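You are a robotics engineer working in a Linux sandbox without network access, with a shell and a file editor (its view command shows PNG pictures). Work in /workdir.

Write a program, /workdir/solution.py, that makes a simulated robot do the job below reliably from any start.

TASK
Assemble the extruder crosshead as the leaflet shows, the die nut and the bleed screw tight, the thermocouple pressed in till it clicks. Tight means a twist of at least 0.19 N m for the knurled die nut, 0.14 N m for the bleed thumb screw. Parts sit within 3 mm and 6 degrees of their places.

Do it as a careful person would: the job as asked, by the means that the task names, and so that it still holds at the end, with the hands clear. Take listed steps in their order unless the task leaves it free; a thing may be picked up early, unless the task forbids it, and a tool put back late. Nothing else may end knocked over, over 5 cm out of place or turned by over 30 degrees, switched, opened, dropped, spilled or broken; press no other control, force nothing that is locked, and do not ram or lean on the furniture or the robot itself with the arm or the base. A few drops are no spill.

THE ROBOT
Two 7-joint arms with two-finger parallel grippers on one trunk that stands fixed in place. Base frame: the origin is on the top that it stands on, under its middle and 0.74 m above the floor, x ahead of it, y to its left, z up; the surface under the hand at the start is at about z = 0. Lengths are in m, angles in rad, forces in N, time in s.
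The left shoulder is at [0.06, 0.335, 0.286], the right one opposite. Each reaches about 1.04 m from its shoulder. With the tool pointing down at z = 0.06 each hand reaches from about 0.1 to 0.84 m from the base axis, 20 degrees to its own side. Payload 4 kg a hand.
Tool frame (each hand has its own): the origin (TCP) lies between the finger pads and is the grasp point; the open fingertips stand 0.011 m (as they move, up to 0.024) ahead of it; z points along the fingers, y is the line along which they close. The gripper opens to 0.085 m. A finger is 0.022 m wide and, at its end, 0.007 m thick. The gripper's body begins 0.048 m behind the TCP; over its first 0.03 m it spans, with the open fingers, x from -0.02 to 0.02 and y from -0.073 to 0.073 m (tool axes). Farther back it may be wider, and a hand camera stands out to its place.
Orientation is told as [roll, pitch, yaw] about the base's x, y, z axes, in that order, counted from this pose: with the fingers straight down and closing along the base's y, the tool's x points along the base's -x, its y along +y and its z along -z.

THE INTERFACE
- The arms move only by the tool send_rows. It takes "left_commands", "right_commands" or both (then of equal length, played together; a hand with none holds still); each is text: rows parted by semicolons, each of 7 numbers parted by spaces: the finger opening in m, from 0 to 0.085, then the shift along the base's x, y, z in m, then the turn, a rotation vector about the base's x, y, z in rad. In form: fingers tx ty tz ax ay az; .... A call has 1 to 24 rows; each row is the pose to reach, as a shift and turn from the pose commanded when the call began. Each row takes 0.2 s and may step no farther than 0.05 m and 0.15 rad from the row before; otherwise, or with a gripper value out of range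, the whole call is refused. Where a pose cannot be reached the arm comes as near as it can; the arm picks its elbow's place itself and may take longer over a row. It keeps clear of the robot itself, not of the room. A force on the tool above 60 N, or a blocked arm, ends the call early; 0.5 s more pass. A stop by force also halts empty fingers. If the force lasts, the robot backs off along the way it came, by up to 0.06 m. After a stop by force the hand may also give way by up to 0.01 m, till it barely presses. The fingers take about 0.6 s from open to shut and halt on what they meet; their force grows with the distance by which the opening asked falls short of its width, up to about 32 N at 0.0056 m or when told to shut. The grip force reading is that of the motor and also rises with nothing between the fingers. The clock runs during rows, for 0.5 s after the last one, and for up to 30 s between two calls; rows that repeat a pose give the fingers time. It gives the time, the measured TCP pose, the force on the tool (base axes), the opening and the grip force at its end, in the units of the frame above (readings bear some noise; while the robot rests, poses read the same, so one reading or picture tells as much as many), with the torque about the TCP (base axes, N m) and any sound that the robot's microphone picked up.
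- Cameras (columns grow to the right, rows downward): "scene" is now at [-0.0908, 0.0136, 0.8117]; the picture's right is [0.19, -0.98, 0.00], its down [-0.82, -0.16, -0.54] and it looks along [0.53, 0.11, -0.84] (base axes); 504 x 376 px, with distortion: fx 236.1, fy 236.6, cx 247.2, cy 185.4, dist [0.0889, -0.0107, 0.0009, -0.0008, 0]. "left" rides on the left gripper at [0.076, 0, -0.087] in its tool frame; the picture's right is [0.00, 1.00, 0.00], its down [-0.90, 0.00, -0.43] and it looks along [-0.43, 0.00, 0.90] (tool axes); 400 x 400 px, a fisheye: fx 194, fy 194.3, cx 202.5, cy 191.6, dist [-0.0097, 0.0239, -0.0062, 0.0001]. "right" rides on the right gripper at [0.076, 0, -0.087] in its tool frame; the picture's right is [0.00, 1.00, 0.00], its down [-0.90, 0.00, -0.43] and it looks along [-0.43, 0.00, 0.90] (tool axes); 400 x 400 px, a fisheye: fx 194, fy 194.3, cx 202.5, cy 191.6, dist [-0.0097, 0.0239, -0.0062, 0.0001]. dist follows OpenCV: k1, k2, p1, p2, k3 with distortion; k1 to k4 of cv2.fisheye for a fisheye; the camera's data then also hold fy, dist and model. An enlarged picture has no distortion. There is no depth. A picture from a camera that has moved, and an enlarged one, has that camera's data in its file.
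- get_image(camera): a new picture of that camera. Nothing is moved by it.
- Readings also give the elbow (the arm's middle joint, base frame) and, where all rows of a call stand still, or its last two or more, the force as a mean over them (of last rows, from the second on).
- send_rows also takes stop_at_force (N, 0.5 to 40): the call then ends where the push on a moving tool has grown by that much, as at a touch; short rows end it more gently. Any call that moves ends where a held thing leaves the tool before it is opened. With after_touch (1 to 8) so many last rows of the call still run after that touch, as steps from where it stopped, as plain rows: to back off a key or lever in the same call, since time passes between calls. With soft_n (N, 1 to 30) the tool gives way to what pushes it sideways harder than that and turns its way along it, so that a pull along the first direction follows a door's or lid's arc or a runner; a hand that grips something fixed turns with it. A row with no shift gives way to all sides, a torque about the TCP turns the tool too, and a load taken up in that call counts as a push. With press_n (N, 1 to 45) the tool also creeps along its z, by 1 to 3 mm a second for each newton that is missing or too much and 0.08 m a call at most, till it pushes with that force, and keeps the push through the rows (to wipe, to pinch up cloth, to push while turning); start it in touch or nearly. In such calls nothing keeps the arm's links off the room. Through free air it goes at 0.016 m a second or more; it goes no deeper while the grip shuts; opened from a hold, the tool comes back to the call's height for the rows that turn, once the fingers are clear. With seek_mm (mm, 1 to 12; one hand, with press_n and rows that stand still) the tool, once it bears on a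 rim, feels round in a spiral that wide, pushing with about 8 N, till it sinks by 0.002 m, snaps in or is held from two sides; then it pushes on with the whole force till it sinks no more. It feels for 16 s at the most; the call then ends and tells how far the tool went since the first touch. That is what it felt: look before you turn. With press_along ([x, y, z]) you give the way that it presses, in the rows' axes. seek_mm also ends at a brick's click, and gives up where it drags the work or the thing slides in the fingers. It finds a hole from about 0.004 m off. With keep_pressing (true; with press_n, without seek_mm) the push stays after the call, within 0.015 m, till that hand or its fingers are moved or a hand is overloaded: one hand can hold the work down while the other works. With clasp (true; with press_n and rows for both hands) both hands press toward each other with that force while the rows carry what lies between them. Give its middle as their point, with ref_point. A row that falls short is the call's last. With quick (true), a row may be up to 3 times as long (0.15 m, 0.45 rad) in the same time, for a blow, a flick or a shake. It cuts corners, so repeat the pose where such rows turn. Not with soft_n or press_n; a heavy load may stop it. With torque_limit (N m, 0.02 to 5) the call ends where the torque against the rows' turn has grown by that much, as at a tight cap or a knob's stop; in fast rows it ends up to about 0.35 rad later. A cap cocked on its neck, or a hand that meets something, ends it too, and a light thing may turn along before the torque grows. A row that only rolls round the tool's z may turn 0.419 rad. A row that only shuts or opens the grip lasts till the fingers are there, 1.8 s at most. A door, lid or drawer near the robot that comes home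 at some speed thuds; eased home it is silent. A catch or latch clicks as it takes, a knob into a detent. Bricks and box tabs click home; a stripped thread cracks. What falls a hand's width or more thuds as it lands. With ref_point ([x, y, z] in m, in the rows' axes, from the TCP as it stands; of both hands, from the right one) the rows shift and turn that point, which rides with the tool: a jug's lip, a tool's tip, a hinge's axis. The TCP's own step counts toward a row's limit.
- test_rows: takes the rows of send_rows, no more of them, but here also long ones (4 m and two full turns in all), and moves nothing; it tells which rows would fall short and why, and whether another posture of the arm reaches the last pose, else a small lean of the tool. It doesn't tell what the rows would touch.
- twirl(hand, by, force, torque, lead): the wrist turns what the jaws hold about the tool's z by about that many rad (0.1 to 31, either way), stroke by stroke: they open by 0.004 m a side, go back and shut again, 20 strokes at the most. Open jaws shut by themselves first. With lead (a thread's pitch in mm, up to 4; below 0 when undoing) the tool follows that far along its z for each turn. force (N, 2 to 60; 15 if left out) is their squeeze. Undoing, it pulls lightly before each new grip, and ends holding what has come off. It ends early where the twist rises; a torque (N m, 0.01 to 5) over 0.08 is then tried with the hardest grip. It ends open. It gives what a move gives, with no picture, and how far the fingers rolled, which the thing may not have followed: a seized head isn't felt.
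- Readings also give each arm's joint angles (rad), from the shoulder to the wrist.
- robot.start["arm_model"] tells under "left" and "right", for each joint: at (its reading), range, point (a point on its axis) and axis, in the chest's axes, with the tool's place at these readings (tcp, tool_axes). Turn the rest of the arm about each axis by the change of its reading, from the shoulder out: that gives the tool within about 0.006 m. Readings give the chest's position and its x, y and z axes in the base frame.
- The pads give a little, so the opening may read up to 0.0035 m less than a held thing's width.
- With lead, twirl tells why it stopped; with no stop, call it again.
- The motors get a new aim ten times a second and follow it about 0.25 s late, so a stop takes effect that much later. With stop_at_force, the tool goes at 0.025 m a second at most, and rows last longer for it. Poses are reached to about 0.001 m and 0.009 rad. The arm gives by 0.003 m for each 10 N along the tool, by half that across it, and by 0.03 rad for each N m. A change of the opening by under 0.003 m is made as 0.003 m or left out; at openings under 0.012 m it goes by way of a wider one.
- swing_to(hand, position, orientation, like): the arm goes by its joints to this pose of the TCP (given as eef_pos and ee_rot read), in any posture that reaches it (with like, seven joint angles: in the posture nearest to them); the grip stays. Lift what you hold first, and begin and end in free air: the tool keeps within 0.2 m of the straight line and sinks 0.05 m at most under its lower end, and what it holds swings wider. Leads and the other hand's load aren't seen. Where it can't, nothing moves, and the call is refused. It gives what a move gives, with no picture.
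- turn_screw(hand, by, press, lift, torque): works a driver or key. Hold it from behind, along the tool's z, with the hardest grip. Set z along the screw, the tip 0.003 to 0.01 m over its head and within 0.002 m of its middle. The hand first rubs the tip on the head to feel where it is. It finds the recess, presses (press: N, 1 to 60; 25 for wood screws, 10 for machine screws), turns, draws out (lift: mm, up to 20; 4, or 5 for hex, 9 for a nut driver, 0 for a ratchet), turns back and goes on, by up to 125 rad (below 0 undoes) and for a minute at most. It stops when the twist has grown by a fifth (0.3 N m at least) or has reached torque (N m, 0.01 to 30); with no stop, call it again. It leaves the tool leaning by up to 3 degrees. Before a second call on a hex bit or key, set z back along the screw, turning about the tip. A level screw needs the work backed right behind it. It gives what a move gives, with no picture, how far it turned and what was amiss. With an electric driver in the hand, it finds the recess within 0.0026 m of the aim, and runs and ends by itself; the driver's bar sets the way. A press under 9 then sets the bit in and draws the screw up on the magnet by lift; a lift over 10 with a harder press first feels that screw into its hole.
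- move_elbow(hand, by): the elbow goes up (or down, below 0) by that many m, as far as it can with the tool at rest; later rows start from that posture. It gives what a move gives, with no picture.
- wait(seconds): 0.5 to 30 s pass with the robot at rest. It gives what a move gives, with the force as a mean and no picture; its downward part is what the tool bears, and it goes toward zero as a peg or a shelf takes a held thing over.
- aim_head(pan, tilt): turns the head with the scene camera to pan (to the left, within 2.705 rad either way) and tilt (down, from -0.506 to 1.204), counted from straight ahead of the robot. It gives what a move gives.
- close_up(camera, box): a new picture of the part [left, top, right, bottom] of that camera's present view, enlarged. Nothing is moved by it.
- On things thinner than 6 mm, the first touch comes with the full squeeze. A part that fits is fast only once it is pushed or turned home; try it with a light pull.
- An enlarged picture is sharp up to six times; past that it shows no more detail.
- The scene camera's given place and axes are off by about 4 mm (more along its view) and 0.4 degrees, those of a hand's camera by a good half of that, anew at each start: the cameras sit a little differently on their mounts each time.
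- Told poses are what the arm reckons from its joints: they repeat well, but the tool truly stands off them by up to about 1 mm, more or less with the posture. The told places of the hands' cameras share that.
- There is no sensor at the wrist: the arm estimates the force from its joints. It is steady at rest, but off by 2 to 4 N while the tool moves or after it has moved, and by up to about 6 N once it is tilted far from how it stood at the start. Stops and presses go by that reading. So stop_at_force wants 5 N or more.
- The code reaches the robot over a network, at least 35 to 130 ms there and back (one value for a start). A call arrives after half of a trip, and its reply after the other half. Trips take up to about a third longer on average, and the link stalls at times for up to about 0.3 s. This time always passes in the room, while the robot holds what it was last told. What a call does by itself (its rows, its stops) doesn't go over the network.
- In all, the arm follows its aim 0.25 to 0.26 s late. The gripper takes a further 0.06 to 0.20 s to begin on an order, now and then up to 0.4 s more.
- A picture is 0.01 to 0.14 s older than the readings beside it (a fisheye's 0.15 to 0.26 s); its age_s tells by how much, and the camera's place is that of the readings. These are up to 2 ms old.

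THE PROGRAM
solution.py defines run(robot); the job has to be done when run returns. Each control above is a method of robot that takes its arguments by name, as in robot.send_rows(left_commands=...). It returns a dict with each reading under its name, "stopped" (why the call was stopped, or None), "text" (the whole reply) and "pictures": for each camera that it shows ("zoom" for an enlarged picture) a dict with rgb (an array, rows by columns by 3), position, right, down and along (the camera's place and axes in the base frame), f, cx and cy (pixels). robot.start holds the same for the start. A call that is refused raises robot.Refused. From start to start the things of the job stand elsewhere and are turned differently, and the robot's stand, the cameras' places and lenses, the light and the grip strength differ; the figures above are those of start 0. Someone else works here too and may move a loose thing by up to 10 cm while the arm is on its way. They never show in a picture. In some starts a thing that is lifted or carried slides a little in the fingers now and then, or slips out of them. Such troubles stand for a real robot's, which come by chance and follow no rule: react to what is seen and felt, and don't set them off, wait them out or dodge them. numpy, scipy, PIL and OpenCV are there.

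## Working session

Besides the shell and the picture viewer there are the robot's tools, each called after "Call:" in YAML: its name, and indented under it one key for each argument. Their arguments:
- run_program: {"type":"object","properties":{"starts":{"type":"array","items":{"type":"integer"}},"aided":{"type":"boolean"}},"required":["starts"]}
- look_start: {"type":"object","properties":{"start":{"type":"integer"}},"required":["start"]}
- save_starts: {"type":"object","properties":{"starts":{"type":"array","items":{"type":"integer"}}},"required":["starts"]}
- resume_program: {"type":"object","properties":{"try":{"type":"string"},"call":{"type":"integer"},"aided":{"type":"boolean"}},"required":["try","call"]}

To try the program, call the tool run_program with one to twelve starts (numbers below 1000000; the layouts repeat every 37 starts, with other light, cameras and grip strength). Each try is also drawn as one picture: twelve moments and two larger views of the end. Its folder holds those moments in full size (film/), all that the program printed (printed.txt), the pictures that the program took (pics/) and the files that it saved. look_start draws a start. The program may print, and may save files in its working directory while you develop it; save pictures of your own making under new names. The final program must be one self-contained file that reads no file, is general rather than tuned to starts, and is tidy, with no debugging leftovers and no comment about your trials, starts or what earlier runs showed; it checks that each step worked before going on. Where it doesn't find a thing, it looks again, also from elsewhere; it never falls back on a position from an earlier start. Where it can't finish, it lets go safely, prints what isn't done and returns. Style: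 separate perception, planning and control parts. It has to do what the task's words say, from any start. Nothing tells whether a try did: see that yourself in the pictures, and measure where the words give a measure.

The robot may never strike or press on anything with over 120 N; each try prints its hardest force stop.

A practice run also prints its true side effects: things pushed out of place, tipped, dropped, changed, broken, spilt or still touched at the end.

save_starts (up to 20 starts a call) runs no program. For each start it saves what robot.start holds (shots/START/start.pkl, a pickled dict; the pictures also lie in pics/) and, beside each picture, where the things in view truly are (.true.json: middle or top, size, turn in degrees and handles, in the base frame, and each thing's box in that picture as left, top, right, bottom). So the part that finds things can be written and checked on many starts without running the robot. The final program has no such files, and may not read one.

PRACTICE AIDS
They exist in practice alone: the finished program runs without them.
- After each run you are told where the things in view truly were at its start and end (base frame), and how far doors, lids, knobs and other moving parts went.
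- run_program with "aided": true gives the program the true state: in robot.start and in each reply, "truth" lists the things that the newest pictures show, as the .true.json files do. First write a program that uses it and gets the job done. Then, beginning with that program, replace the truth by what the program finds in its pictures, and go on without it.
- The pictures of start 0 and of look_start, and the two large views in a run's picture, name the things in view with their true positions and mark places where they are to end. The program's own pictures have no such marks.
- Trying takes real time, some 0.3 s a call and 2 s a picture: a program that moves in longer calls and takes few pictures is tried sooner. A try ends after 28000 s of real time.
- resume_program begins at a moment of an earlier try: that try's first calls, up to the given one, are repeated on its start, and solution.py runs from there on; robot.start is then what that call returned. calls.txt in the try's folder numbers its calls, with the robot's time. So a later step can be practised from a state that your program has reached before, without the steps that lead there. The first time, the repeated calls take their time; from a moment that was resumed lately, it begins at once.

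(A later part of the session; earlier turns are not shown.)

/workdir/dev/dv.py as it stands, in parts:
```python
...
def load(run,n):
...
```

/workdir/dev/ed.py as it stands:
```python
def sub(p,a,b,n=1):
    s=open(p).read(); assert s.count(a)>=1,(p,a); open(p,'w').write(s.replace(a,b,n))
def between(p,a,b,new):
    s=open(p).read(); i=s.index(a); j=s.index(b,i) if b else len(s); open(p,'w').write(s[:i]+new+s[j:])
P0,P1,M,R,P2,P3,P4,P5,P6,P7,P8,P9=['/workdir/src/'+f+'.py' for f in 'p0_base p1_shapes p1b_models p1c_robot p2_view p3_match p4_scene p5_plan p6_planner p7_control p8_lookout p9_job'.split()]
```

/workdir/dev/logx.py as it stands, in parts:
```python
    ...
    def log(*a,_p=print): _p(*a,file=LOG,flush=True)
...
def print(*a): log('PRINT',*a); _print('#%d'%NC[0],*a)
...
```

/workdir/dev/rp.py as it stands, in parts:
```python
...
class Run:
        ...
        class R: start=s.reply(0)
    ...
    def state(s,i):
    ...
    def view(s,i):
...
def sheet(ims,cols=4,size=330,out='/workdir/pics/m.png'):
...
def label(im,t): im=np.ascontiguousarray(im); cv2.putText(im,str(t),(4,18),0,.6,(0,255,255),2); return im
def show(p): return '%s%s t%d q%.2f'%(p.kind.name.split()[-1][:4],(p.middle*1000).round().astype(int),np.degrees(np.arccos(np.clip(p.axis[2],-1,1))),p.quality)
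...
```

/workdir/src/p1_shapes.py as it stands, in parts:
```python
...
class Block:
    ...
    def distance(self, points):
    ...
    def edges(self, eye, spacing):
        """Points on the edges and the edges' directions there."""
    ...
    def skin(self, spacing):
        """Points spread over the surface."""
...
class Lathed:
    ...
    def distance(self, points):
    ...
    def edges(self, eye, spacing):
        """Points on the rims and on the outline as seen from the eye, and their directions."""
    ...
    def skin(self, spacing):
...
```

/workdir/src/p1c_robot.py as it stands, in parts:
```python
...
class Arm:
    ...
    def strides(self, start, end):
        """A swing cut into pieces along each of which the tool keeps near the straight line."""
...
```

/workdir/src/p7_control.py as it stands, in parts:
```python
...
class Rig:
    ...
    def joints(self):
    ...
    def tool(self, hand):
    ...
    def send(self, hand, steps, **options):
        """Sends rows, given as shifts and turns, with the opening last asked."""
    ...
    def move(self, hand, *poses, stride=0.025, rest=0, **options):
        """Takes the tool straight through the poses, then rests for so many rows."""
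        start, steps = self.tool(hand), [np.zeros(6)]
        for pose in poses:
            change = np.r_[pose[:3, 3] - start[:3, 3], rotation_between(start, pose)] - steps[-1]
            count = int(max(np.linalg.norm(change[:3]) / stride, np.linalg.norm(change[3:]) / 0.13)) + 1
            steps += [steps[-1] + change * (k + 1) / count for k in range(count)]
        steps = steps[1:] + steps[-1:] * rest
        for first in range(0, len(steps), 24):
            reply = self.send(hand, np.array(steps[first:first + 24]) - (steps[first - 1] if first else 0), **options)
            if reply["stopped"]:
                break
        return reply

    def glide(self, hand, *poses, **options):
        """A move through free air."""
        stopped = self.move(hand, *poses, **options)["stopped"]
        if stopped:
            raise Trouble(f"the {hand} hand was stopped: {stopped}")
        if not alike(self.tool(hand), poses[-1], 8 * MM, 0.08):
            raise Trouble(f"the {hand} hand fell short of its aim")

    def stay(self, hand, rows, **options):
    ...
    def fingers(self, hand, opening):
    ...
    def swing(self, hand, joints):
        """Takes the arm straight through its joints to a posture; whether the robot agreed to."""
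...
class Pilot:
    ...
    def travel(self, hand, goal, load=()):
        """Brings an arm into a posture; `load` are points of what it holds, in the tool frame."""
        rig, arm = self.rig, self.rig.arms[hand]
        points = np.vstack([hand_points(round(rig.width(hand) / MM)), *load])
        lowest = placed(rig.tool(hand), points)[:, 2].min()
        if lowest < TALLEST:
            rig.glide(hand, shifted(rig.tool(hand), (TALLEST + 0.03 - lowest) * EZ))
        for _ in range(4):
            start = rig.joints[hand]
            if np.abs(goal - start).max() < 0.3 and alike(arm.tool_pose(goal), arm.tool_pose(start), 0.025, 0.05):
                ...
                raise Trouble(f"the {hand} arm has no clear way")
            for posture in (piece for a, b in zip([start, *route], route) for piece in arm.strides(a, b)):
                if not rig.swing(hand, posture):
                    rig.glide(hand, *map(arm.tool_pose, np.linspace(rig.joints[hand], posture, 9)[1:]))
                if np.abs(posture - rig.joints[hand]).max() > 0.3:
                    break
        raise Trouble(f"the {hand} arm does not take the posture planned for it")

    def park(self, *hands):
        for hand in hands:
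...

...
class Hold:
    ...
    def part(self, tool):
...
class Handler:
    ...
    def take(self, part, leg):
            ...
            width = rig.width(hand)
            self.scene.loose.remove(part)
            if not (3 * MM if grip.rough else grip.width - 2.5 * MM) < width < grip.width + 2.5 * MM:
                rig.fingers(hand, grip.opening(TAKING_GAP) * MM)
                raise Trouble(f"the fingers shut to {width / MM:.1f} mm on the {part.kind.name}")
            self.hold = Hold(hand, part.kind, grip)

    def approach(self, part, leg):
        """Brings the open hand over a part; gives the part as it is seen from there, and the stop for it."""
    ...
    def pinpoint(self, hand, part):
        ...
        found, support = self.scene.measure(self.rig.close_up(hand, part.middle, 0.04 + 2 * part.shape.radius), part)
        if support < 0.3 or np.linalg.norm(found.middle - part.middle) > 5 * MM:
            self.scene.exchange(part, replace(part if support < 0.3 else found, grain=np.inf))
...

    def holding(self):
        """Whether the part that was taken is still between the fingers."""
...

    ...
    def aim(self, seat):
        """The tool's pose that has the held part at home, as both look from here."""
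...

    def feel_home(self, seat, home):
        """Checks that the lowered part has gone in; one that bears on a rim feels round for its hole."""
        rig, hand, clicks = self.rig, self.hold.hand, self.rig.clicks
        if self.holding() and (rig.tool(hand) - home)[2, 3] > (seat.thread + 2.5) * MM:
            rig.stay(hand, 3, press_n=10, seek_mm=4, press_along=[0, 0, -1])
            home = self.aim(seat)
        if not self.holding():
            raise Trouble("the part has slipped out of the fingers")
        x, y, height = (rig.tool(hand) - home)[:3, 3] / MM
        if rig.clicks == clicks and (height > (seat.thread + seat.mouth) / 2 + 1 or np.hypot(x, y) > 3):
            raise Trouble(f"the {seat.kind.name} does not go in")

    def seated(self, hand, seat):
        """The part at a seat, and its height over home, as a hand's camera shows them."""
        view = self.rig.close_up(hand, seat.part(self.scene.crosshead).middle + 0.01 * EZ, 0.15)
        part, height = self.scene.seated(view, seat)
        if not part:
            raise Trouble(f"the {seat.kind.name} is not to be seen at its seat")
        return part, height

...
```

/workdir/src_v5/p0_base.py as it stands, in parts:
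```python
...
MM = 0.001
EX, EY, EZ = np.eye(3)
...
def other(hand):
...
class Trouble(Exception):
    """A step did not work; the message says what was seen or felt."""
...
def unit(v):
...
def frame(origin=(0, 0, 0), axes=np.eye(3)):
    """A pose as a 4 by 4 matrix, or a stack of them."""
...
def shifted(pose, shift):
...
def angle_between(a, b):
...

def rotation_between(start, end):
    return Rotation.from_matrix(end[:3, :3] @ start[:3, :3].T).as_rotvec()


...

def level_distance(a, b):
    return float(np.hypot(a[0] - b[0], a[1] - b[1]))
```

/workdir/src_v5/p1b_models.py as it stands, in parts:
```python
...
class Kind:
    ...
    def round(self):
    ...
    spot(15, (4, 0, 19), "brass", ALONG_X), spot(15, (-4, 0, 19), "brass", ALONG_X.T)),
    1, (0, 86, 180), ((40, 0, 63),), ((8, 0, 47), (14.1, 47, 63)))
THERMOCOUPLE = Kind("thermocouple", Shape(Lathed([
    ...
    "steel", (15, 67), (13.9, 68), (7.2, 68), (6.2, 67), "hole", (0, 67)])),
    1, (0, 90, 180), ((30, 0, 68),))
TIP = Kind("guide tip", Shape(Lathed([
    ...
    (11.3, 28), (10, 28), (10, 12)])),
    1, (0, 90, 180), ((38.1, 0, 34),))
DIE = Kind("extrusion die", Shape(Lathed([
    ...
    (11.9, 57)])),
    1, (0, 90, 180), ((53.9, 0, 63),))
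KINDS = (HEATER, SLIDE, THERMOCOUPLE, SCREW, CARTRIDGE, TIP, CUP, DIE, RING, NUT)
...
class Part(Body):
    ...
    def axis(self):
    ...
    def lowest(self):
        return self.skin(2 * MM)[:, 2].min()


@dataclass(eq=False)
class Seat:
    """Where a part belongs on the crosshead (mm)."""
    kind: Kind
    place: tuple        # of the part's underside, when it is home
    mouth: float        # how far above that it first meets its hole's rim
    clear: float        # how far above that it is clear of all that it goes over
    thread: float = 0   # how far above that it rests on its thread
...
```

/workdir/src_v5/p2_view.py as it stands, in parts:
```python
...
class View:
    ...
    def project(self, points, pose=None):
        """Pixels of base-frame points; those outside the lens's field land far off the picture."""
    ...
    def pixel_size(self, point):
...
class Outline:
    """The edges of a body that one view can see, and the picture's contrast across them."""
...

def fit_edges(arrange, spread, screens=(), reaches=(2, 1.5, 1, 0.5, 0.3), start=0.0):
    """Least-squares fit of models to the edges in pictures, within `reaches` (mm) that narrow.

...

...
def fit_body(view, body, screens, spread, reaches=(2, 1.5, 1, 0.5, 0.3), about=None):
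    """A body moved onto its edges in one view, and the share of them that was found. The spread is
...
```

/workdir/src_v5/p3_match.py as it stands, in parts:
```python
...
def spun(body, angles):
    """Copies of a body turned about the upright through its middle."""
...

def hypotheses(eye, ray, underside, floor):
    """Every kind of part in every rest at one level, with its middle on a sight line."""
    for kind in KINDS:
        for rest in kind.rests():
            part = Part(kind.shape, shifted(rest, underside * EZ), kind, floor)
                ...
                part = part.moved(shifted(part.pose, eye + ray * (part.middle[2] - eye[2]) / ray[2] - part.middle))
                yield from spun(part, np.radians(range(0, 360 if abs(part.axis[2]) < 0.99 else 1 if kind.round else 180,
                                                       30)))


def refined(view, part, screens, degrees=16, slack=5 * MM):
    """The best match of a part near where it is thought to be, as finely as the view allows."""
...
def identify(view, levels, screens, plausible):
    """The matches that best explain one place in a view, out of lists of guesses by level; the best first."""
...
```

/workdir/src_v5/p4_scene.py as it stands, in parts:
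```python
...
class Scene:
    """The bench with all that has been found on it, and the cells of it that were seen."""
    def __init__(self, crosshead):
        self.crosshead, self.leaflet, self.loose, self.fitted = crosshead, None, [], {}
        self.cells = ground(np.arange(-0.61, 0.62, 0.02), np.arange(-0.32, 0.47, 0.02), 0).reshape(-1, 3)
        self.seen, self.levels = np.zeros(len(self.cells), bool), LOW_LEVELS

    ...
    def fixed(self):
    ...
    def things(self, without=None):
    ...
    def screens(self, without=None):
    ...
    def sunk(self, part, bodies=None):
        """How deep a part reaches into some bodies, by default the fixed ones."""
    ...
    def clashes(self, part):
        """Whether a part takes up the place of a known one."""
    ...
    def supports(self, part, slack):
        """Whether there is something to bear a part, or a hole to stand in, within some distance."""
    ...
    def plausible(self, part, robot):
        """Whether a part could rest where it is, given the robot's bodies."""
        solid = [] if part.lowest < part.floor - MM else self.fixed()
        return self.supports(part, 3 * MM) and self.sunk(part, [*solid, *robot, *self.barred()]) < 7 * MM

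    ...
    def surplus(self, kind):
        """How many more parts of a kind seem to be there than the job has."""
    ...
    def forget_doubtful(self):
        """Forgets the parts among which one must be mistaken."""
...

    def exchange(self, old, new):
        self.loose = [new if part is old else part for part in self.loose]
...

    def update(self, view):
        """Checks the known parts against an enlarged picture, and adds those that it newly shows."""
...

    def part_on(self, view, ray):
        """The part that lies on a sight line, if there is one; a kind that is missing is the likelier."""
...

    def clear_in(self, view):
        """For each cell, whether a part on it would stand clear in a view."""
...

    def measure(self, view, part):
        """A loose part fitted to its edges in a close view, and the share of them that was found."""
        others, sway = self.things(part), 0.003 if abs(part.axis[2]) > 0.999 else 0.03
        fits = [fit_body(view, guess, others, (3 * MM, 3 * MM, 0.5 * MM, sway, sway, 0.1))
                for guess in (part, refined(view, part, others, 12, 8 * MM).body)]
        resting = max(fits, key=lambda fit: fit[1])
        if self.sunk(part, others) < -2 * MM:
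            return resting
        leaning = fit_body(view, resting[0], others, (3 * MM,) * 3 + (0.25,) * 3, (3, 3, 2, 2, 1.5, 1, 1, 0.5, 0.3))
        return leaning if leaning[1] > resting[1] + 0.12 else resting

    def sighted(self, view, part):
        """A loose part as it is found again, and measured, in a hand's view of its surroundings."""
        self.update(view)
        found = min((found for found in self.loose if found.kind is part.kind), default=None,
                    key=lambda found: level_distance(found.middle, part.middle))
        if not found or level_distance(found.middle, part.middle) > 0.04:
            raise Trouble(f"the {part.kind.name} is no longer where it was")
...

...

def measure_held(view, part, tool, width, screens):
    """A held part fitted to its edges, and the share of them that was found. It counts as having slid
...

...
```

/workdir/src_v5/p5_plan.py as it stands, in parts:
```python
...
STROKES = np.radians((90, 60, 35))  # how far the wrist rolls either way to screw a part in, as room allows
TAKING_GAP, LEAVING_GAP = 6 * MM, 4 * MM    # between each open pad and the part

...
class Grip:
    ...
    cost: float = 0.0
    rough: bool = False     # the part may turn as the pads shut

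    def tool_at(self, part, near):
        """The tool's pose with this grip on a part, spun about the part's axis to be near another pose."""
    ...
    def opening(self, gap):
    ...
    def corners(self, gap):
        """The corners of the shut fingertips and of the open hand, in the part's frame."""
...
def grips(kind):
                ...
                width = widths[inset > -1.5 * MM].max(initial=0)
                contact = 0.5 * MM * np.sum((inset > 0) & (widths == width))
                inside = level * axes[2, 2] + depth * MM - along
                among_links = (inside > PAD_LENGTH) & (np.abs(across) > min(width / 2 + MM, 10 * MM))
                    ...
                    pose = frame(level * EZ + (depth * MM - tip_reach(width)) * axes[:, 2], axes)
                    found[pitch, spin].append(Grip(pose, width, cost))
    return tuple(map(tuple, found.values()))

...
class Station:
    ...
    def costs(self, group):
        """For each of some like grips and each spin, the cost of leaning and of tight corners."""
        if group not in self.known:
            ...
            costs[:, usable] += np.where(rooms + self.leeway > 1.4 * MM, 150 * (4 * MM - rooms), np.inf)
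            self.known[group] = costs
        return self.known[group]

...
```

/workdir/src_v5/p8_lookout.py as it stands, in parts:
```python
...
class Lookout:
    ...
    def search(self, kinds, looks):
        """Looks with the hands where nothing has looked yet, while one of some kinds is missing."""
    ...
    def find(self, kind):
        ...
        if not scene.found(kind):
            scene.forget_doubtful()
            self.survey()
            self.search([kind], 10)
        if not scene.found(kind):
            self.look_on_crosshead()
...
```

```bash
cd /workdir/dev; cat > t64.py <<'EOF'
import pickle,numpy as np
import matplotlib; 
EOF
cat > t64.py <<'EOF'
import pickle,numpy as np,cv2
res=pickle.load(open('t61.pkl','rb')); N='heat slid ther scre cart tip cup die ring nut'.split()
im=np.full((700,1400,3),255,np.uint8)
col=[(0,0,0),(0,0,255),(0,200,200),(0,128,255),(255,0,0),(255,0,255),(128,128,128),(0,160,0),(128,0,128),(255,200,0)]
for c in (0,1):
    ox=700*c+350
    for g in np.log([.5,.7,1,1.4,2]): cv2.line(im,(int(ox+g*250),0),(int(ox+g*250),700),(220,220,220) if g else (0,0,0)); cv2.line(im,(ox-350,int(350-g*250)),(ox+350,int(350-g*250)),(220,220,220) if g else (0,0,0))
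for name,i,c,k,tt,row,_ in res:
    good=[h for h in row if h[0]]
    if not good: continue
    g=max(good,key=lambda h:h[4]*h[3]**2)
    for h in row:
        if h[0] or h[5]<=0 or h[3]==0 or g[5]<=0: continue
        x=np.log(h[5]/g[5]); y=np.log(h[4]*h[3]**2/(g[4]*g[3]**2))
        if abs(x)<1.39 and abs(y)<1.39: cv2.putText(im,N[k][:2]+str(h[1]//10),(int(700*c+350+x*250),int(350-y*250)),0,.33,col[k],1)
cv2.imwrite('/workdir/pics/m.png',im)
EOF
python3 t64.py
```

```text
(no output)
```

View /workdir/pics/m.png

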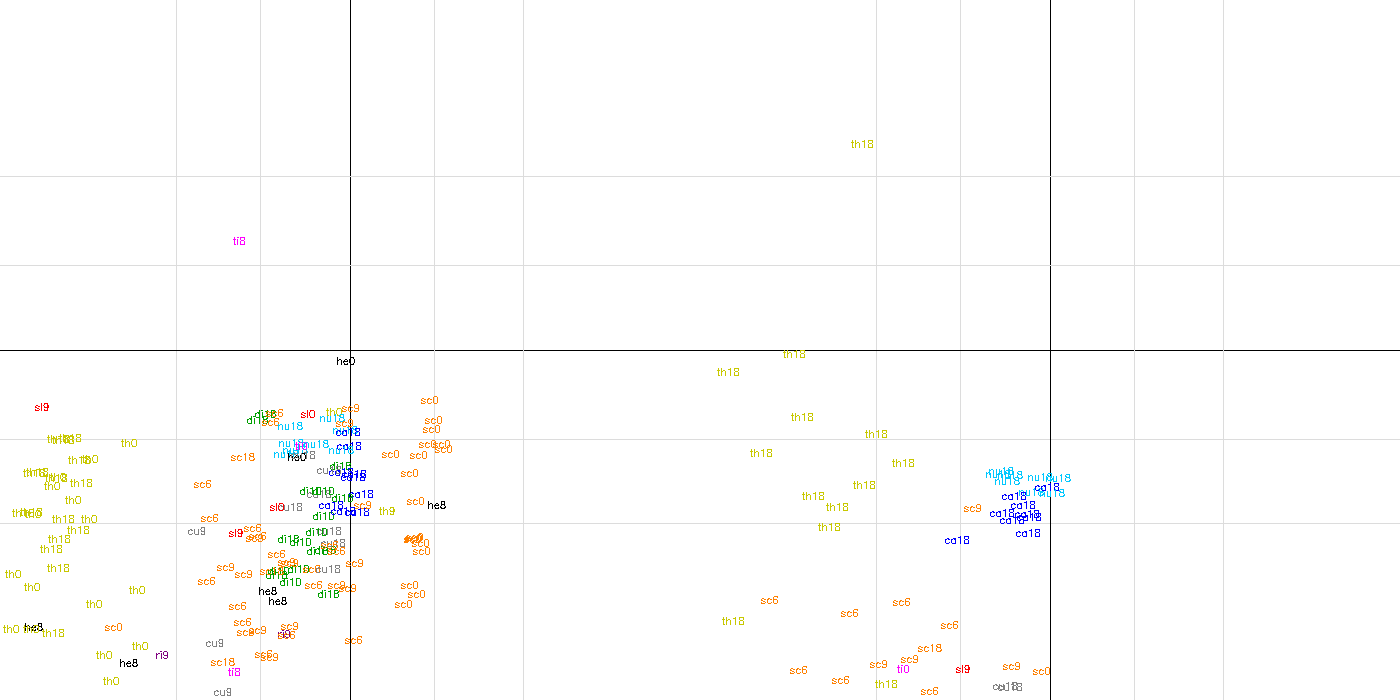

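```bash
cd /workdir/dev; export OMP_NUM_THREADS=1 OPENBLAS_NUM_THREADS=1; python3 - <<'EOF'
from ed import *
# --- rests told by edges
sub(P3,'''def hypotheses(eye, ray, underside, floor):
    """Every kind of part in every rest at one level, with its middle on a sight line."""
    for kind in KINDS:
''','''def hypotheses(eye, ray, kinds, underside, floor):
    """Some kinds of part in every rest at one level, with their middles on a sight line."""
    for kind in kinds:
''')
sub(P3,'''                yield from spun(part, np.radians(range(0, 360 if abs(part.axis[2]) < 0.99 else 1 if kind.round else 180,
                                                       30)))
''','''                sweep = 360 if abs(part.axis[2]) < 0.99 else 1 if kind.round else 180
                yield from spun(part, np.radians(range(0, sweep, 30)))
''')
sub(P2,'''def fit_edges(arrange''','''def evidence(view, body, screens):
    """How strongly a view's edges speak for a body: the more of them are found and the fewer missed."""
    found = Outline(view, body, screens, 0).found()
    return found.sum() ** 2 / max(len(found), 12)


def fit_edges(arrange''')
between(P4,'    def part_on(self, view, ray):','    def clear_in(','''    def matches_on(self, view, ray, kinds, screens):
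        """The parts of some kinds that could lie on a sight line, the best match first."""
        levels = [[part for part in hypotheses(view.eye, ray, kinds, *np.array(level) * MM) if self.supports(part, 0.02)]
                  for level in self.levels]
        return identify(view, levels, screens, lambda part: self.plausible(part, view.robot))

    def part_on(self, view, ray):
        """The part that lies on a sight line, if there is one; a kind that is missing is the likelier."""
        matches = self.matches_on(view, ray, KINDS, self.screens())
        matches.sort(key=lambda match: -match.score * (1 if self.surplus(match.body.kind) < 0 else 0.75))
        for match in matches[:2]:
            if match.quality > 0.35 and match.score > 100 and match.in_sight > 0.6 and not self.clashes(match.body):
                return replace(match.body, grain=view.pixel_size(match.body.middle), quality=match.quality)
        return None

''')
between(P4,'    def measure(self, view, part):','    def sighted(','''    def measure(self, view, part):
        """A loose part fitted to its edges in a close view, and the share of them that was found.
        It counts as lying in another rest if that suits its colours and shows more of its edges."""
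        others = self.things(part)
        same = refined(view, part, others, 12, 8 * MM)
        rivals = [match.body for match in self.matches_on(view, unit(part.middle - view.eye), [part.kind], others)
                  if match.score > 0.65 * same.score and angle_between(match.body.axis, part.axis) > 0.3]
        fits = [measure_resting(view, guess, others) for guess in (part, same.body, *rivals)]
        merits = [evidence(view, fit[0], others) * (1.1 if k < 2 else 1) for k, fit in enumerate(fits)]
        found, support = fits[np.argmax(merits)]
        found = replace(found, grain=min(part.grain, view.pixel_size(part.middle)), quality=part.quality)
        if self.sunk(found, others) < -2 * MM:
            return found, support
        leaning = fit_body(view, found, others, (3 * MM,) * 3 + (0.25,) * 3, (3, 3, 2, 2, 1.5, 1, 1, 0.5, 0.3))
        return leaning if leaning[1] > support + 0.12 else (found, support)

''')
sub(P4,'''def measure_held(view''','''def measure_resting(view, part, screens):
    """A part that stands or lies freely, fitted to its edges, and the share of them that was found."""
    sway = 0.003 if abs(part.axis[2]) > 0.999 else 0.03
    return fit_body(view, part, screens, (3 * MM, 3 * MM, 0.5 * MM, sway, sway, 0.1))


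def measure_held(view''')
sub(P4,'''        self.crosshead, self.leaflet, self.loose, self.fitted = crosshead, None, [], {}
''','''        self.crosshead, self.leaflet, self.loose, self.fitted = crosshead, None, [], {}
        self.mistaken = []  # the parts that were not there when a hand came for them
''')
sub(P4,'''        solid = [] if part.lowest < part.floor - MM else self.fixed()
''','''        if sum(part.resembles(mistake, 0.015) for mistake in self.mistaken) > 1:
            return False
        solid = [] if part.lowest < part.floor - MM else self.fixed()
''')
sub(P4,'''    def exchange(self''','''    def disown(self, part):
        """Forgets a part that proved not to be there; after the second time it is not believed in again."""
        self.loose.remove(part)
        self.mistaken.append(part)

    def exchange(self''')
sub(M,'''        return self.skin(2 * MM)[:, 2].min()


@dataclass(eq=False)
class Seat''','''        return self.skin(2 * MM)[:, 2].min()

    def resembles(self, part, distance):
        """Whether another part is of the same kind, points the same way, and lies within some distance."""
        return (part.kind is self.kind and angle_between(part.axis, self.axis) < 0.3
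                and np.linalg.norm(part.middle - self.middle) < distance)


@dataclass(eq=False)
class Seat''')
between(P7,'        if support < 0.3 or np.linalg.norm(found.middle','    def holding(','''        if support < 0.3:
            self.scene.disown(part)
            raise Trouble(f"the {part.kind.name} is not where it was thought to be")
        if not found.resembles(part, 5 * MM):
            self.scene.exchange(part, found)
            raise Trouble(f"the {part.kind.name} lies otherwise than it seemed")
        return found

''')
sub(P7,'''            self.scene.loose.remove(part)
            if not (3 * MM if grip.rough else grip.width - 2.5 * MM) < width < grip.width + 2.5 * MM:
                rig.fingers(hand, grip.opening(TAKING_GAP) * MM)
                raise Trouble(f"the fingers shut to {width / MM:.1f} mm on the {part.kind.name}")
''','''            if not (3 * MM if grip.rough else grip.width - 2.5 * MM) < width < grip.width + 2.5 * MM:
                self.scene.disown(part)
                rig.fingers(hand, grip.opening(TAKING_GAP) * MM)
                raise Trouble(f"the fingers shut to {width / MM:.1f} mm on the {part.kind.name}")
            self.scene.loose.remove(part)
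''')
sub(P8,'''            scene.forget_doubtful()
            scene.seen[:] = False
''','''            scene.forget_doubtful()
            scene.mistaken.clear()
            scene.seen[:] = False
''')
# --- moves
between(P7,'        start, steps = self.tool(hand), [np.zeros(6)]','            if reply["stopped"]:\n                break','''        path = [self.tool(hand)]
        for pose in poses:
            start, change = path[-1], change_between(path[-1], pose)
            count = int(max(np.linalg.norm(change[:3]) / stride, np.linalg.norm(change[3:]) / 0.13)) + 1
            path += [changed(start, change * (k + 1) / count) for k in range(count)]
        path += path[-1:] * rest
        for k in range(0, len(path) - 1, 24):
            reply = self.send(hand, [change_between(path[k], pose) for pose in path[k + 1:k + 25]], **options)
''')
between(P0,'def rotation_between(','def level_distance(','''def change_between(start, end):
    """The shift and the rotation vector, in the parent's axes, that take one pose to another."""
    return np.r_[(end - start)[:3, 3], Rotation.from_matrix(end[:3, :3] @ start[:3, :3].T).as_rotvec()]


def changed(pose, change):
    return frame(pose[:3, 3] + change[:3], Rotation.from_rotvec(change[3:]).as_matrix() @ pose[:3, :3])


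def alike(a, b, distance, angle):
    """Whether two poses lie within a distance and an angle of each other."""
    change = change_between(a, b)
    return np.linalg.norm(change[:3]) < distance and np.linalg.norm(change[3:]) < angle


''')
between(P7,'            for posture in (piece for a, b in zip([start, *route]','        raise Trouble(f"the {hand} arm does not take','''            for posture in (piece for a, b in zip([start, *route], route) for piece in arm.strides(a, b)):
                if not self.swing(hand, posture):
                    break
''')
sub(P7,'''    def park(self, *hands):''','''    def swing(self, hand, posture):
        """Takes an arm straight through its joints; whether it came near the posture. A swing that the
        robot refuses is halved, and a short one is driven in rows."""
        rig, start = self.rig, self.rig.joints[hand]
        if not rig.swing(hand, posture):
            if np.abs(posture - start).max() > 0.35:
                return self.swing(hand, (start + posture) / 2) and self.swing(hand, posture)
            rig.glide(hand, *map(rig.arms[hand].tool_pose, ((start + posture) / 2, posture)), near=0.02)
        return np.abs(posture - rig.joints[hand]).max() < 0.3

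    def park(self, *hands):''')
sub(P7,'''    def glide(self, hand, *poses, **options):
        """A move through free air."""''','''    def glide(self, hand, *poses, near=8 * MM, **options):
        """A move through free air, which has to end near its aim."""''')
sub(P7,"poses[-1], 8 * MM, 0.08)","poses[-1], near, 10 * near)")
between(P7,'    def feel_home(self, seat, home):','    def seated(self, hand','''    def feel_home(self, seat, home):
        """Checks that the lowered part has gone in. One that bears on a rim is pushed a little harder,
        and then feels round for its hole."""
        rig, hand = self.rig, self.hold.hand

        def stands_high(height):
            if not self.holding():
                raise Trouble("the part has slipped out of the fingers")
            return (rig.tool(hand) - home)[2, 3] > height * MM

        if stands_high(seat.thread + 2.5):
            rig.move(hand, shifted(home, -6 * MM * EZ), stop_at_force=6)
        if stands_high(seat.thread + 2.5):
            rig.stay(hand, 3, press_n=10, seek_mm=4, press_along=[0, 0, -1])
        if stands_high((seat.thread + seat.mouth) / 2 + 1):
            raise Trouble(f"the {seat.kind.name} does not go in")

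''')
EOF
grep -n "rotation_between" ../src/*.py *.py | head; for s in 51 33 58 36; do grep -n -B9 -A3 "does not go in" ../runs/014_start$s/log.txt | head -14 | cut -c1-250; echo; done
```

```text
t55.py:12:            rows.append((isinstance(rep,str),np.abs(b-a).max(),np.abs(b-a).argmax()+1,dev,sink,room,cur[h+'_width'],tilt[0],tilt[-1],tilt.max(),np.linalg.norm(p[-1]-p[0]),np.linalg.norm(rotation_between(R[0],R[-1])),cur[h+'_grip_force']>5,(np.minimum(b-A.low,A.high-b)).min(),os.path.basename(d),a,b,rep if isinstance(rep,str) else ''))
x1.py:38:            sp=[home@frame(axes=turn(EZ,a))@held.pose for a in np.radians(np.arange(0,360,1))]; goal=min(sp,key=lambda P:np.linalg.norm(rotation_between(P,b.tool)))
x1.py:39:        else: goal=min([home@frame(axes=turn(EZ,a))@held.pose for a in (0,np.pi)],key=lambda P:np.linalg.norm(rotation_between(P,b.tool)))
x1.py:41:        rig.move(h,shifted(goal,EZ*(seat.clear+8)*MM),rest=2); rig.close_up(h,home[:3,3]+EZ*(seat.clear+10)*MM,.12); log('hover',above(),rotation_between(goal,rig.tool(h))); truth(kind,home[:3,3])
x1.py:51:                r=rig.call('twirl',hand=h,by=6.28 if k<2 else 20,force=15,torque=seat.twist,lead=seat.lead); log('twirl',above(),rotation_between(goal,rig.tool(h)))
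298-      | stopped in row 2 (right hand): the force on the tool changed by as much as was asked; the commanded pose now lies on the row's line, as far along as the tool got
299-    lower 0.3s thermocouple [-0.8  0.7 17.7]
300-  #193 371.1 send_rows r {'press_n': 10, 'seek_mm': 4, 'press_along': [0, 0, -1]} [271.    7.5  93. ] w13.6 F [-1.9 -0.4  1.2] q [ 0.66  0.93 -0.    1.46 -0.45  1.45 -0.43]
301-      | the right tool went since the first touch: [0.0038, -0.0006, -0.0183]
302-      | stopped in row 3 (right hand): it sank and bears again, or is held from two sides; the commanded pose is now the measured one
303-  #194 close_up {'camera': 'right', 'box': [106, 95, 297, 286]}
304-    measure_held 0.1s [-0.9  0.1 -2.9]/[-0.  0.  0.] sup 0.70
305-    measure_crosshead 0.1s [0.7 0.5 0.6]/[-0.  -0.1  0. ]
306-  #195 373.2 send_rows r  [271.3   7.  149.2] w13.6 F [-1.4 -0.1 -1.5] q [ 0.66  0.84 -0.01  1.44 -0.45  1.56 -0.48]
307:PRINT Fitting the thermocouple: the thermocouple does not go in.
308-  #196 376.6 send_rows r {'stop_at_force': 6} [270.7   7.4  92.8] w13.6 F [-1.8 -0.7  0.8] q [ 0.65  0.93 -0.01  1.46 -0.45  1.45 -0.43]
309-      | stopped in row 3 (right hand): the force on the tool changed by as much as was asked; the commanded pose now lies on the row's line, as far along as the tool got
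310-  #197 377.8 send_rows r  [270.7   7.4  92.8] w22.4 F [-1.9 -0.7 -0.2] q [ 0.65  0.93 -0.01  1.46 -0.45  1.45 -0.43]

391-  #248 486.8 send_rows l {'stop_at_force': 8} [406.5 265.5 116.1] w13.7 F [ 0.7  0.9 -0.7] q [-0.19  0.82 -0.01  1.62 -0.42  1.41 -0.38]
392-      | stopped in row 2 (left hand): the force on the tool changed by as much as was asked; the commanded pose now lies on the row's line, as far along as the tool got
393-    lower 0.4s thermocouple [-0.4 -0.4 18.1]
394-  #249 503.9 send_rows l {'press_n': 10, 'seek_mm': 4, 'press_along': [0, 0, -1]} [406.5 264.8 113.7] w13.7 F [3.5 5.3 7.7] q [-0.19  0.81 -0.01  1.64 -0.43  1.39 -0.37]
395-      | the left tool went since the first touch: [-0.0007, -0.0008, -0.0022]
396-  #250 close_up {'camera': 'left', 'box': [102, 96, 293, 287]}
397-    measure_held 0.1s [-2.3  0.2 -0.8]/[ 0. -0. -0.] sup 0.72
398-    measure_crosshead 0.1s [ 0.   0.4 -0.2]/[-0.   0.  -0.1]
399-  #251 506.0 send_rows l  [405.1 264.6 149.5] w13.7 F [ 0.8  2.7 -0.9] q [-0.19  0.75 -0.01  1.62 -0.42  1.46 -0.41]
400:PRINT Fitting the thermocouple: the thermocouple does not go in.
401-  #252 514.4 swing_to l  [294.8 -19.2 422.6] w13.7 F [ 0.8  2.3 -2.5] q [-0.03  0.01 -0.05 -0.01  0.02 -0.01 -0.02]
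402-  #253 516.7 swing_to l  [357.   48.4 125.7] w13.7 F [-0.4  2.   0.5] q [-0.01 -0.   -0.01  0.01  0.   -0.01  0.  ]
403-  #254 518.1 send_rows l  [357.6  47.4 126. ] w13.7 F [0.8 3.2 0.3] q [-0.02  0.83 -0.44  1.73 -0.48  1.09  2.33]

302-  #194 351.8 send_rows r {'stop_at_force': 8} [594.7  65.2 110.8] w13.6 F [2.1 0.9 3.4] q [1.04 1.27 0.02 0.78 0.98 1.53 1.03]
303-      | stopped in row 3 (right hand): the force on the tool changed by as much as was asked; the commanded pose now lies on the row's line, as far along as the tool got
304-    lower 0.3s thermocouple [ 0.8  0.  17.2]
305-  #195 369.0 send_rows r {'press_n': 10, 'seek_mm': 4, 'press_along': [0, 0, -1]} [590.3  65.2 107.3] w13.6 F [ 2.  -1.3  9.6] q [1.05 1.31 0.03 0.71 0.96 1.58 1.03]
306-      | the right tool went since the first touch: [-0.0042, -0.0004, -0.0034]
307-  #196 close_up {'camera': 'right', 'box': [104, 89, 299, 284]}
308-    measure_held 0.1s [-2.5  0.  -0.9]/[-0. -0.  0.] sup 0.71
309-    measure_crosshead 0.1s [ 0.  -0.2 -0.3]/[-0.1 -0.1  0. ]
310-  #197 371.2 send_rows r  [589.1  65.4 142.8] w13.6 F [2.5 1.1 0.7] q [1.04 1.25 0.03 0.72 0.95 1.6  1.08]
311:PRINT Fitting the thermocouple: the thermocouple does not go in.
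312-  #198 378.0 swing_to r  [ 616.8 -105.6  491.2] w13.6 F [-0.2 -0.1 -0.6] q [-0.01 -0.   -0.03 -0.    0.02 -0.   -0.02]
313-  #199 380.2 swing_to r  [352.   50.9 127.7] w13.6 F [-0.3  0.  -2.2] q [-0.03  0.   -0.06 -0.    0.04 -0.01 -0.03]
314-  #200 381.6 send_rows r  [352.4  50.9 127.9] w13.6 F [-0.5 -1.8 -1.6] q [ 0.66  0.9  -0.06  1.22 -0.32  1.48  2.53]

228-      | stopped in row 2 (left hand): the force on the tool changed by as much as was asked; the commanded pose now lies on the row's line, as far along as the tool got
229-    lower 0.4s screen slide [-0.7  0.4 39.9]
230-  #144 286.5 send_rows l {'press_n': 10, 'seek_mm': 4, 'press_along': [0, 0, -1]} [ 198.7 -105.1   90.2] w40.0 F [-1.1  1.2  2.3] q [ 1.61  0.65  0.55  1.8  -0.46  0.81 -2.4 ]
231-      | the left tool went since the first touch: [-0.0025, 0.0, -0.04]
232-      | stopped in row 3 (left hand): it sank and bears again, or is held from two sides; the commanded pose is now the measured one
233-  #145 close_up {'camera': 'left', 'box': [96, 97, 307, 308]}
234-    measure_held 0.2s [-0.1 -0.2  0.1]/[-0.  0. -0.] sup 0.81
235-    measure_crosshead 0.1s [ 0.   0.1 -0.2]/[-0. -0.  0.]
236-  #146 288.8 send_rows l  [ 199.4 -104.8  168.4] w40.0 F [ 0.9 -1.3 -0.8] q [ 1.66  0.53  0.61  1.71 -0.36  1.01 -2.48]
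237:PRINT Fitting the screen slide: the screen slide does not go in.
238-  #147 294.0 swing_to l  [302.  -22.1 168.4] w40.0 F [-0.7 -2.3 -0.5] q [ 0. -0.  0.  0. -0. -0.  0.]
239-  #148 295.4 send_rows l  [302.1 -21.9 169.1] w40.0 F [-0.7 -2.5 -0.5] q [ 0.97  0.43  0.    1.79 -0.    0.92 -0.96]
240-  #149 close_up {'camera': 'left', 'box': [96, 97, 307, 308]}
```

```bash
cd /workdir/dev; export OMP_NUM_THREADS=1 OPENBLAS_NUM_THREADS=1; sed -i 's/rig.move(hand, shifted(home, -6 \* MM \* EZ), stop_at_force=6)/rig.move(hand, shifted(home, -6 * MM * EZ), stop_at_force=14)/' ../src/p7_control.py; python3 - <<'EOF'
import re,glob,numpy as np
from collections import defaultdict
D=defaultdict(list)
for f in glob.glob('/workdir/runs/01[34]*/log.txt'):
    kind=None; Fs=[]
    for l in open(f):
        if l.startswith('====='): kind=l.split('#')[0][6:]
        m=re.search(r'send_rows.*\[\s*\S+\s+\S+\s+(\S+)\s*\] w(\S+) F \[\s*(\S+)\s+(\S+)\s+(\S+?)\s*\]',l)
        if m: Fs.append((float(m.group(1)),float(m.group(2)),float(m.group(5))))
        if 'measure_held' in l and len(Fs)>5 and abs(Fs[-1][0]-Fs[-5][0])<3 and Fs[-5][1]>Fs[-1][1]+5: D[kind].append(Fs[-1][2]-Fs[-5][2])
for k,v in D.items(): print(k,len(v),np.median(v).round(1),np.std(v).round(1))
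EOF
sed -n 1,58p ../src/p1b_models.py
```

```text
cartridge heater  70 -0.5 1.1
screen slide  17 -1.2 0.9
thermocouple  34 -0.6 1.1
bleed screw  9 -1.1 1.2
flow cartridge  11 -3.5 0.9
guide tip  9 -0.3 1.5
die cup  7 -2.2 0.5
extrusion die  7 -0.6 0.8
thrust ring  7 -1.2 0.7
die nut  7 -4.5 0.6

# ======================================================================================
# Models: the parts and the bench (sizes in mm)
# ======================================================================================

ALONG_X = turn(EY, np.pi / 2)
HEATER_HOLES = [(x, y) for x in (-35, 35) for y in (-35, 35)]

# The crosshead's frame lies on the bench under its bore: x toward the bleed block, y to the wall.
CROSSHEAD = Shape(
    Block((-135, 112), (-58, 58), (0, 8.3), "blue"),
    Block((-48, 48), (-48, 48), (8.3, 66), "steel"),
    Block((-128, -48), (-27, 27), (8.3, 62), "steel"),
    Block((48, 100), (-18, 18), (8.3, 56), "steel"),
    rod(29.5, -140, -128, "steel", (0, 0, 40.3), ALONG_X),
    Lathed(["steel", (0, 66), (21.25, 66), (21.25, 81), (20.2, 82), (16.3, 82), (15.4, 80.5), "hole", (0, 80.5)]),
    *(rod(5.5, 8.3, 14.5, "steel", (x, y, 0)) for x in (-120, 97) for y in (-45, 45)),
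    *(spot(6.35, (x, y, 66)) for x, y in HEATER_HOLES),
    spot(3.1, (-68, 0, 62)),
    spot(4.2, (82, 0, 56)),
    Block((-108.35, -99.65), (-20.3, 20.3), (62, 62.02), "hole"))

RACK_HOLES = [*((x, -24, 6.35) for x in (-72, -24, 24, 72)), (72, 24, 4.2), (24, 24, 6.2), (-24, 24, 3.1)]
RACK = Shape(
    Block((-96, 96), (-52, 52), (0, 24), "cream"),
    *(spot(radius, (x, y, 24)) for x, y, radius in RACK_HOLES),
    Block((-76.35, -67.65), (3.7, 44.3), (24, 24.02), "hole"))
RACK_PLACE = frame((-0.285, -0.006, 0))

# The heights at which a loose part may rest: that of its underside, and that of the surface round it.
LOW_LEVELS = ((0, 0), (8.3, 8.3), (24, 24), (6, 24))
HIGH_LEVELS = ((56, 56), (62, 62), (66, 66))

MAT = Block((-655, 645), (-350, 500), (-30, 0))
WALL = Shape(Block((-1500, 1500), (490, 600), (0, 540), "wall"),
             *(Block((side * 640, side * 730), (370, 520), (0, 900), "wall") for side in (-1, 1)))

LEAFLET = Shape(
    Block((-210.5, 210.5), (0, 1.5), (0, 305), "paper", frame((0, -0.096, 0), turn(EX, -0.52))),
    Block((-210.5, 210.5), (-94, 96), (0, 2), "paper"),
    *(Block((x - 1, x + 1), (0.573 * top - 94, 74), (0, top), "paper") for x in (-126, 126) for top in (110, 230)),
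    printed=True)
BEHIND_LEAFLET = Shape(Block((-200, 200), (-75, 300), (-20, 100)))
# Until the leaflet is found, the arms keep out of the whole space before the wall where it may stand.
LEAFLET_ZONE = Shape(Block((-380, 380), (110, 490), (0, 270), "paper"), printed=True)


@dataclass(eq=False)
class Kind:
    """A kind of part. Its frame is at the middle of its underside, z up as it is fitted."""
    name: str
    shape: Shape
    count: int
    tilts: tuple        # tilts of its axis, in degrees, at which it can rest on the bench
    widths: tuple       # (width along y, lowest z, highest z) of each stretch that the pads can grip
    depths: tuple = ()  # the same along x, for a part that is not round

    @property
```

```bash
cd /workdir/dev; export OMP_NUM_THREADS=1 OPENBLAS_NUM_THREADS=1; python3 - <<'EOF'
from ed import *
sub(M,'''    depths: tuple = ()  # the same along x, for a part that is not round
''','''    depths: tuple = ()  # the same along x, for a part that is not round
    weight: float = 0.5     # N
''')
sub(M,"((8, 0, 47), (14.1, 47, 63)))","((8, 0, 47), (14.1, 47, 63)), weight=1.2)")
sub(M,"((30, 0, 68),))","((30, 0, 68),), weight=3.5)")
sub(M,"((38.1, 0, 34),))","((38.1, 0, 34),), weight=2)")
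sub(M,"((53.9, 0, 63),))","((53.9, 0, 63),), weight=4.5)")
sub(P5,'''    rough: bool = False     # the part may turn as the pads shut
''','''    rough: bool = False     # the part may turn as the pads shut
    strain: float = 0.0     # the torque of the part's weight when it is held level, over what the pads bear
''')
sub(P5,'''TAKING_GAP, LEAVING_GAP''','''PAD_FRICTION = 13           # N m that the pads bear about their closing line, for each m of contact
TAKING_GAP, LEAVING_GAP''')
sub(P5,'''                contact = 0.5 * MM * np.sum((inset > 0) & (widths == width))
''','''                touched = heights[(inset > 0) & (widths == width)]
                contact = 0.5 * MM * len(touched)
''')
sub(P5,'''                    found[pitch, spin].append(Grip(pose, width, cost))
''','''                    strain = kind.weight * abs(touched.mean() - kind.height / 2) / (PAD_FRICTION * contact)
                    found[pitch, spin].append(Grip(pose, width, cost, strain=strain))
''')
sub(P5,'''        """For each of some like grips and each spin, the cost of leaning and of tight corners."""''','''        """For each of some like grips and each spin, the cost of leaning, of tight corners, and of how
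        hard the part's weight tries to turn it between the pads."""''')
sub(P5,'''            self.known[group] = costs
''','''            strains = np.array([[grip.strain] for grip in group]) * np.hypot(*self.part.axis[:2])
            self.known[group] = costs + np.where(strains < 0.4, 2 * strains, np.inf)
''')
EOF
cat > t65.py <<'EOF'
# replay of sighted / pinpoint measures with the believed part
from rp import *
S=pickle.load(open('meas.pkl','rb')); R={}; n=0; T0=time.process_time()
for name,i,close,k,P,pos,tb in S:
    kind=KINDS[k]; tt=np.degrees(np.arccos(np.clip(P[2,2],-1,1))); n+=1
    if k==0 and n%7: continue
    if name not in R: R={name:Run(name)}
    r=R[name]; v=r.view(i); sc,pl,J=r.state(i); true=Part(kind.shape,P,kind)
    b=min((p for p in sc.loose if p.kind is kind),key=lambda p:level_distance(p.middle,pos),default=None)
    if not b: continue
    t=time.process_time()
    try:
        if close: f,sup=sc.measure(v,b)
        else: f=sc.sighted(v,b); sup=sc.measure(v,f)[1]
    except Trouble as e: print(name,i,close,show(b),'TRUE',show(true),e); continue
    t=time.process_time()-t; ft=np.degrees(np.arccos(np.clip(f.axis[2],-1,1))); err=np.linalg.norm(f.middle-true.middle)/MM
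    if abs(ft-tt)>10 or err>(3 if close else 5) or sup<.36 or t>6 or not f.resembles(b,.01): print(name,i,'close' if close else 'hover',show(b),'->',show(f),'s%.2f'%sup,'TRUE',show(true)[4:-6],'%.1fs'%t,flush=True)
print(time.process_time()-T0)
EOF
timeout 570 python3 t65.py
```

```text
013_start12 116 hover heat[118 232  33] t0 q1.99 -> heat[118 232  33] t0 q1.99 s0.90 TRUE [118 232  33] t0 8.1s
013_start14 74 hover heat[381  69  33] t0 q1.67 -> heat[383  69  33] t0 q1.67 s0.96 TRUE [382  69  33] t0 13.8s
013_start21 40 hover heat[643 191  33] t0 q1.40 -> heat[646 191  33] t0 q1.40 s0.94 TRUE [644 190  33] t0 7.7s
013_start21 142 hover ther[713 -50   8] t92 q1.72 -> ther[713 -50   8] t92 q1.72 s0.85 TRUE [715 -50   8] t92 9.6s
013_start21 163 hover ther[330  50   8] t92 q1.00 -> ther[331  51   8] t93 q1.05 s0.84 TRUE [330  51   8] t92 8.9s
013_start21 194 hover scre[725 145  15] t0 q2.26 -> scre[726 144  15] t0 q2.26 s0.95 TRUE [727 144  16] t0 11.1s
013_start21 285 hover cart[611 -49  34] t0 q2.18 -> cart[611 -50  34] t0 q2.18 s0.84 TRUE [612 -50  34] t0 14.1s
013_start21 304 hover tip[550 -28  20] t0 q2.13 -> tip[550 -27  20] t0 q2.13 s0.92 TRUE 551 -27  20] t0 7.3s
013_start21 343 hover die[494 180   9] t180 q1.96 -> die[503 183   9] t0 q1.96 s0.98 TRUE 504 182   9] t0 13.7s
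013_start21 346 hover die[504 183   9] t179 q1.96 -> die[504 183   9] t0 q1.96 s0.93 TRUE 504 182   9] t0 13.0s
013_start21 349 close die[503 183   9] t179 q1.96 -> die[503 182   9] t0 q1.96 s0.96 TRUE 504 182   9] t0 0.3s
013_start21 360 hover die[505 183   9] t0 q1.83 -> die[505 183   9] t0 q1.83 s0.98 TRUE 504 183   9] t0 14.0s
013_start21 381 hover ring[422 169   5] t0 q1.93 -> ring[419 167   4] t0 q1.93 s0.99 TRUE [420 167   5] t0 6.8s
013_start29 93 hover heat[121  67  33] t0 q1.94 -> heat[121  67  33] t0 q1.94 s0.96 TRUE [121  66  33] t0 9.2s
013_start3 146 hover slid[125 493  37] t0 q1.68 -> slid[120 493  37] t0 q1.68 s0.88 TRUE [121 493  37] t0 13.4s
013_start3 551 hover tip[290 251  20] t0 q2.41 -> tip[292 252  20] t0 q2.41 s0.89 TRUE 292 251  20] t0 8.2s
013_start3 562 hover nut[ 93 165  31] t0 q2.42 -> nut[ 94 165  31] t0 q2.42 s0.93 TRUE  93 165  32] t0 11.6s
013_start3 1305 close ther[210 262  74] t93 q0.73 -> ther[210 261  74] t93 q0.73 s0.82 TRUE [210 261  70] t92 0.4s
013_start4 189 hover scre[500 152  15] t0 q2.33 -> scre[501 152  16] t0 q2.33 s0.93 TRUE [502 152  16] t0 11.4s
013_start4 357 hover ring[332  68   5] t0 q2.48 -> ring[333  67   4] t0 q2.48 s0.90 TRUE [334  68   5] t0 11.6s
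014_start15 76 hover heat[338 422  33] t0 q1.86 -> heat[340 422  33] t0 q1.86 s0.95 TRUE [340 422  33] t0 7.0s
014_start15 167 hover slid[ 62 408  37] t0 q1.77 -> slid[ 61 406  37] t0 q1.77 s0.90 TRUE [ 61 407  37] t0 8.7s
014_start15 170 hover slid[ 61 406  37] t0 q1.77 -> slid[ 61 407  37] t0 q1.77 s0.85 TRUE [ 61 407  37] t0 9.1s
014_start15 263 hover scre[369 533  15] t0 q2.14 -> scre[372 534  15] t0 q2.14 s1.00 TRUE [372 534  16] t0 9.7s
014_start15 383 hover tip[344 468  20] t0 q2.19 -> tip[346 468  20] t0 q2.19 s0.93 TRUE 346 468  20] t0 8.1s
014_start15 424 hover cup[246  40  17] t0 q2.12 -> cup[246  41  17] t0 q2.12 s0.93 TRUE 247  41  17] t0 9.3s
014_start15 490 hover nut[130 117  31] t0 q2.32 -> nut[129 117  31] t0 q2.32 s0.95 TRUE 130 117  32] t0 11.8s
014_start28 76 hover heat[ 37 148  33] t0 q2.17 -> heat[ 38 149  33] t0 q2.17 s0.95 TRUE [ 38 149  33] t0 15.1s
014_start28 142 hover slid[284 219  37] t0 q1.87 -> slid[287 219  37] t0 q1.87 s0.91 TRUE [287 220  37] t0 9.5s
014_start33 193 hover ther[339  29   8] t92 q1.00 -> ther[338  30   8] t92 q1.73 s0.89 TRUE [338  29   8] t92 9.4s
014_start33 283 hover scre[621 295  15] t0 q1.94 -> scre[624 297  16] t0 q1.94 s0.87 TRUE [623 295  16] t0 7.7s
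014_start33 374 hover cart[341 311  34] t0 q1.32 -> cart[343 313  34] t0 q1.32 s0.83 TRUE [343 310  34] t0 13.1s
014_start33 394 hover tip[450 404  20] t0 q1.89 -> tip[453 406  20] t0 q1.89 s0.86 TRUE 453 404  20] t0 10.2s
014_start33 414 hover cup[263 -20  17] t0 q2.15 -> cup[265 -18  17] t0 q2.15 s0.90 TRUE 264 -19  17] t0 11.2s
014_start33 433 hover die[398 112   9] t0 q2.08 -> die[400 113   9] t0 q2.08 s0.95 TRUE 399 111   9] t0 10.6s
014_start33 473 hover nut[177 118  31] t0 q2.32 -> nut[179 119  31] t0 q2.32 s0.83 TRUE 179 118  32] t0 7.2s
014_start35 127 hover slid[240 441  37] t0 q1.79 -> slid[242 442  37] t0 q1.79 s0.96 TRUE [240 442  37] t0 6.6s
014_start35 151 hover ther[115 140   8] t92 q1.47 -> ther[112 141   8] t93 q1.47 s0.88 TRUE [114 140   8] t92 9.4s
```

```bash
cd /workdir/dev; export OMP_NUM_THREADS=1 OPENBLAS_NUM_THREADS=1; cat > t66.py <<'EOF'
from rp import *
import dv
ims=[]; _po=Scene.part_on; SE=[]
def po(s,v,ray):
    p=_po(s,v,ray); SE.append((v.project(v.eye+ray),p)); return p
Scene.part_on=po
for name,i in eval(sys.argv[1]):
    r=Run(name); v=r.view(i); sc,pl,J=r.state(i); SE.clear(); a=list(sc.loose); t=time.process_time(); sc.update(v); im=np.ascontiguousarray(v.rgb[...,::-1])
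    for px,p in SE: cv2.circle(im,tuple(px.round().astype(int).tolist()),7,(0,255,0) if p else (0,0,255),2)
    print(name,i,len(SE),'%.1fs'%(time.process_time()-t),'-',[show(p) for p in a if p not in sc.loose],'+',[show(p) for p in sc.loose if p not in a]); ims.append(label(im,i))
sheet(ims,4,400)
EOF
python3 t66.py "[('013_start14',74),('013_start21',285),('014_start28',76),('014_start33',374),('014_start15',490),('014_start35',151),('013_start3',146),('014_start33',414)]"
```

```text
013_start14 74 12 17.7s - ['scre[158  41  15] t0 q2.15'] + ['ther[328 -37   8] t92 q1.40', 'scre[162  43  10] t65 q1.50']
013_start21 285 8 10.7s - [] + []
014_start28 76 8 12.7s - [] + []
014_start33 374 8 11.2s - [] + []
014_start15 490 7 8.0s - [] + []
014_start35 151 6 8.0s - ['cart[ 196 -248   34] t0 q1.95'] + ['die[128 166  10] t103 q0.35']
013_start3 146 6 10.6s - [] + ['scre[ 83 577  16] t0 q2.37']
014_start33 414 8 12.3s - [] + []
```

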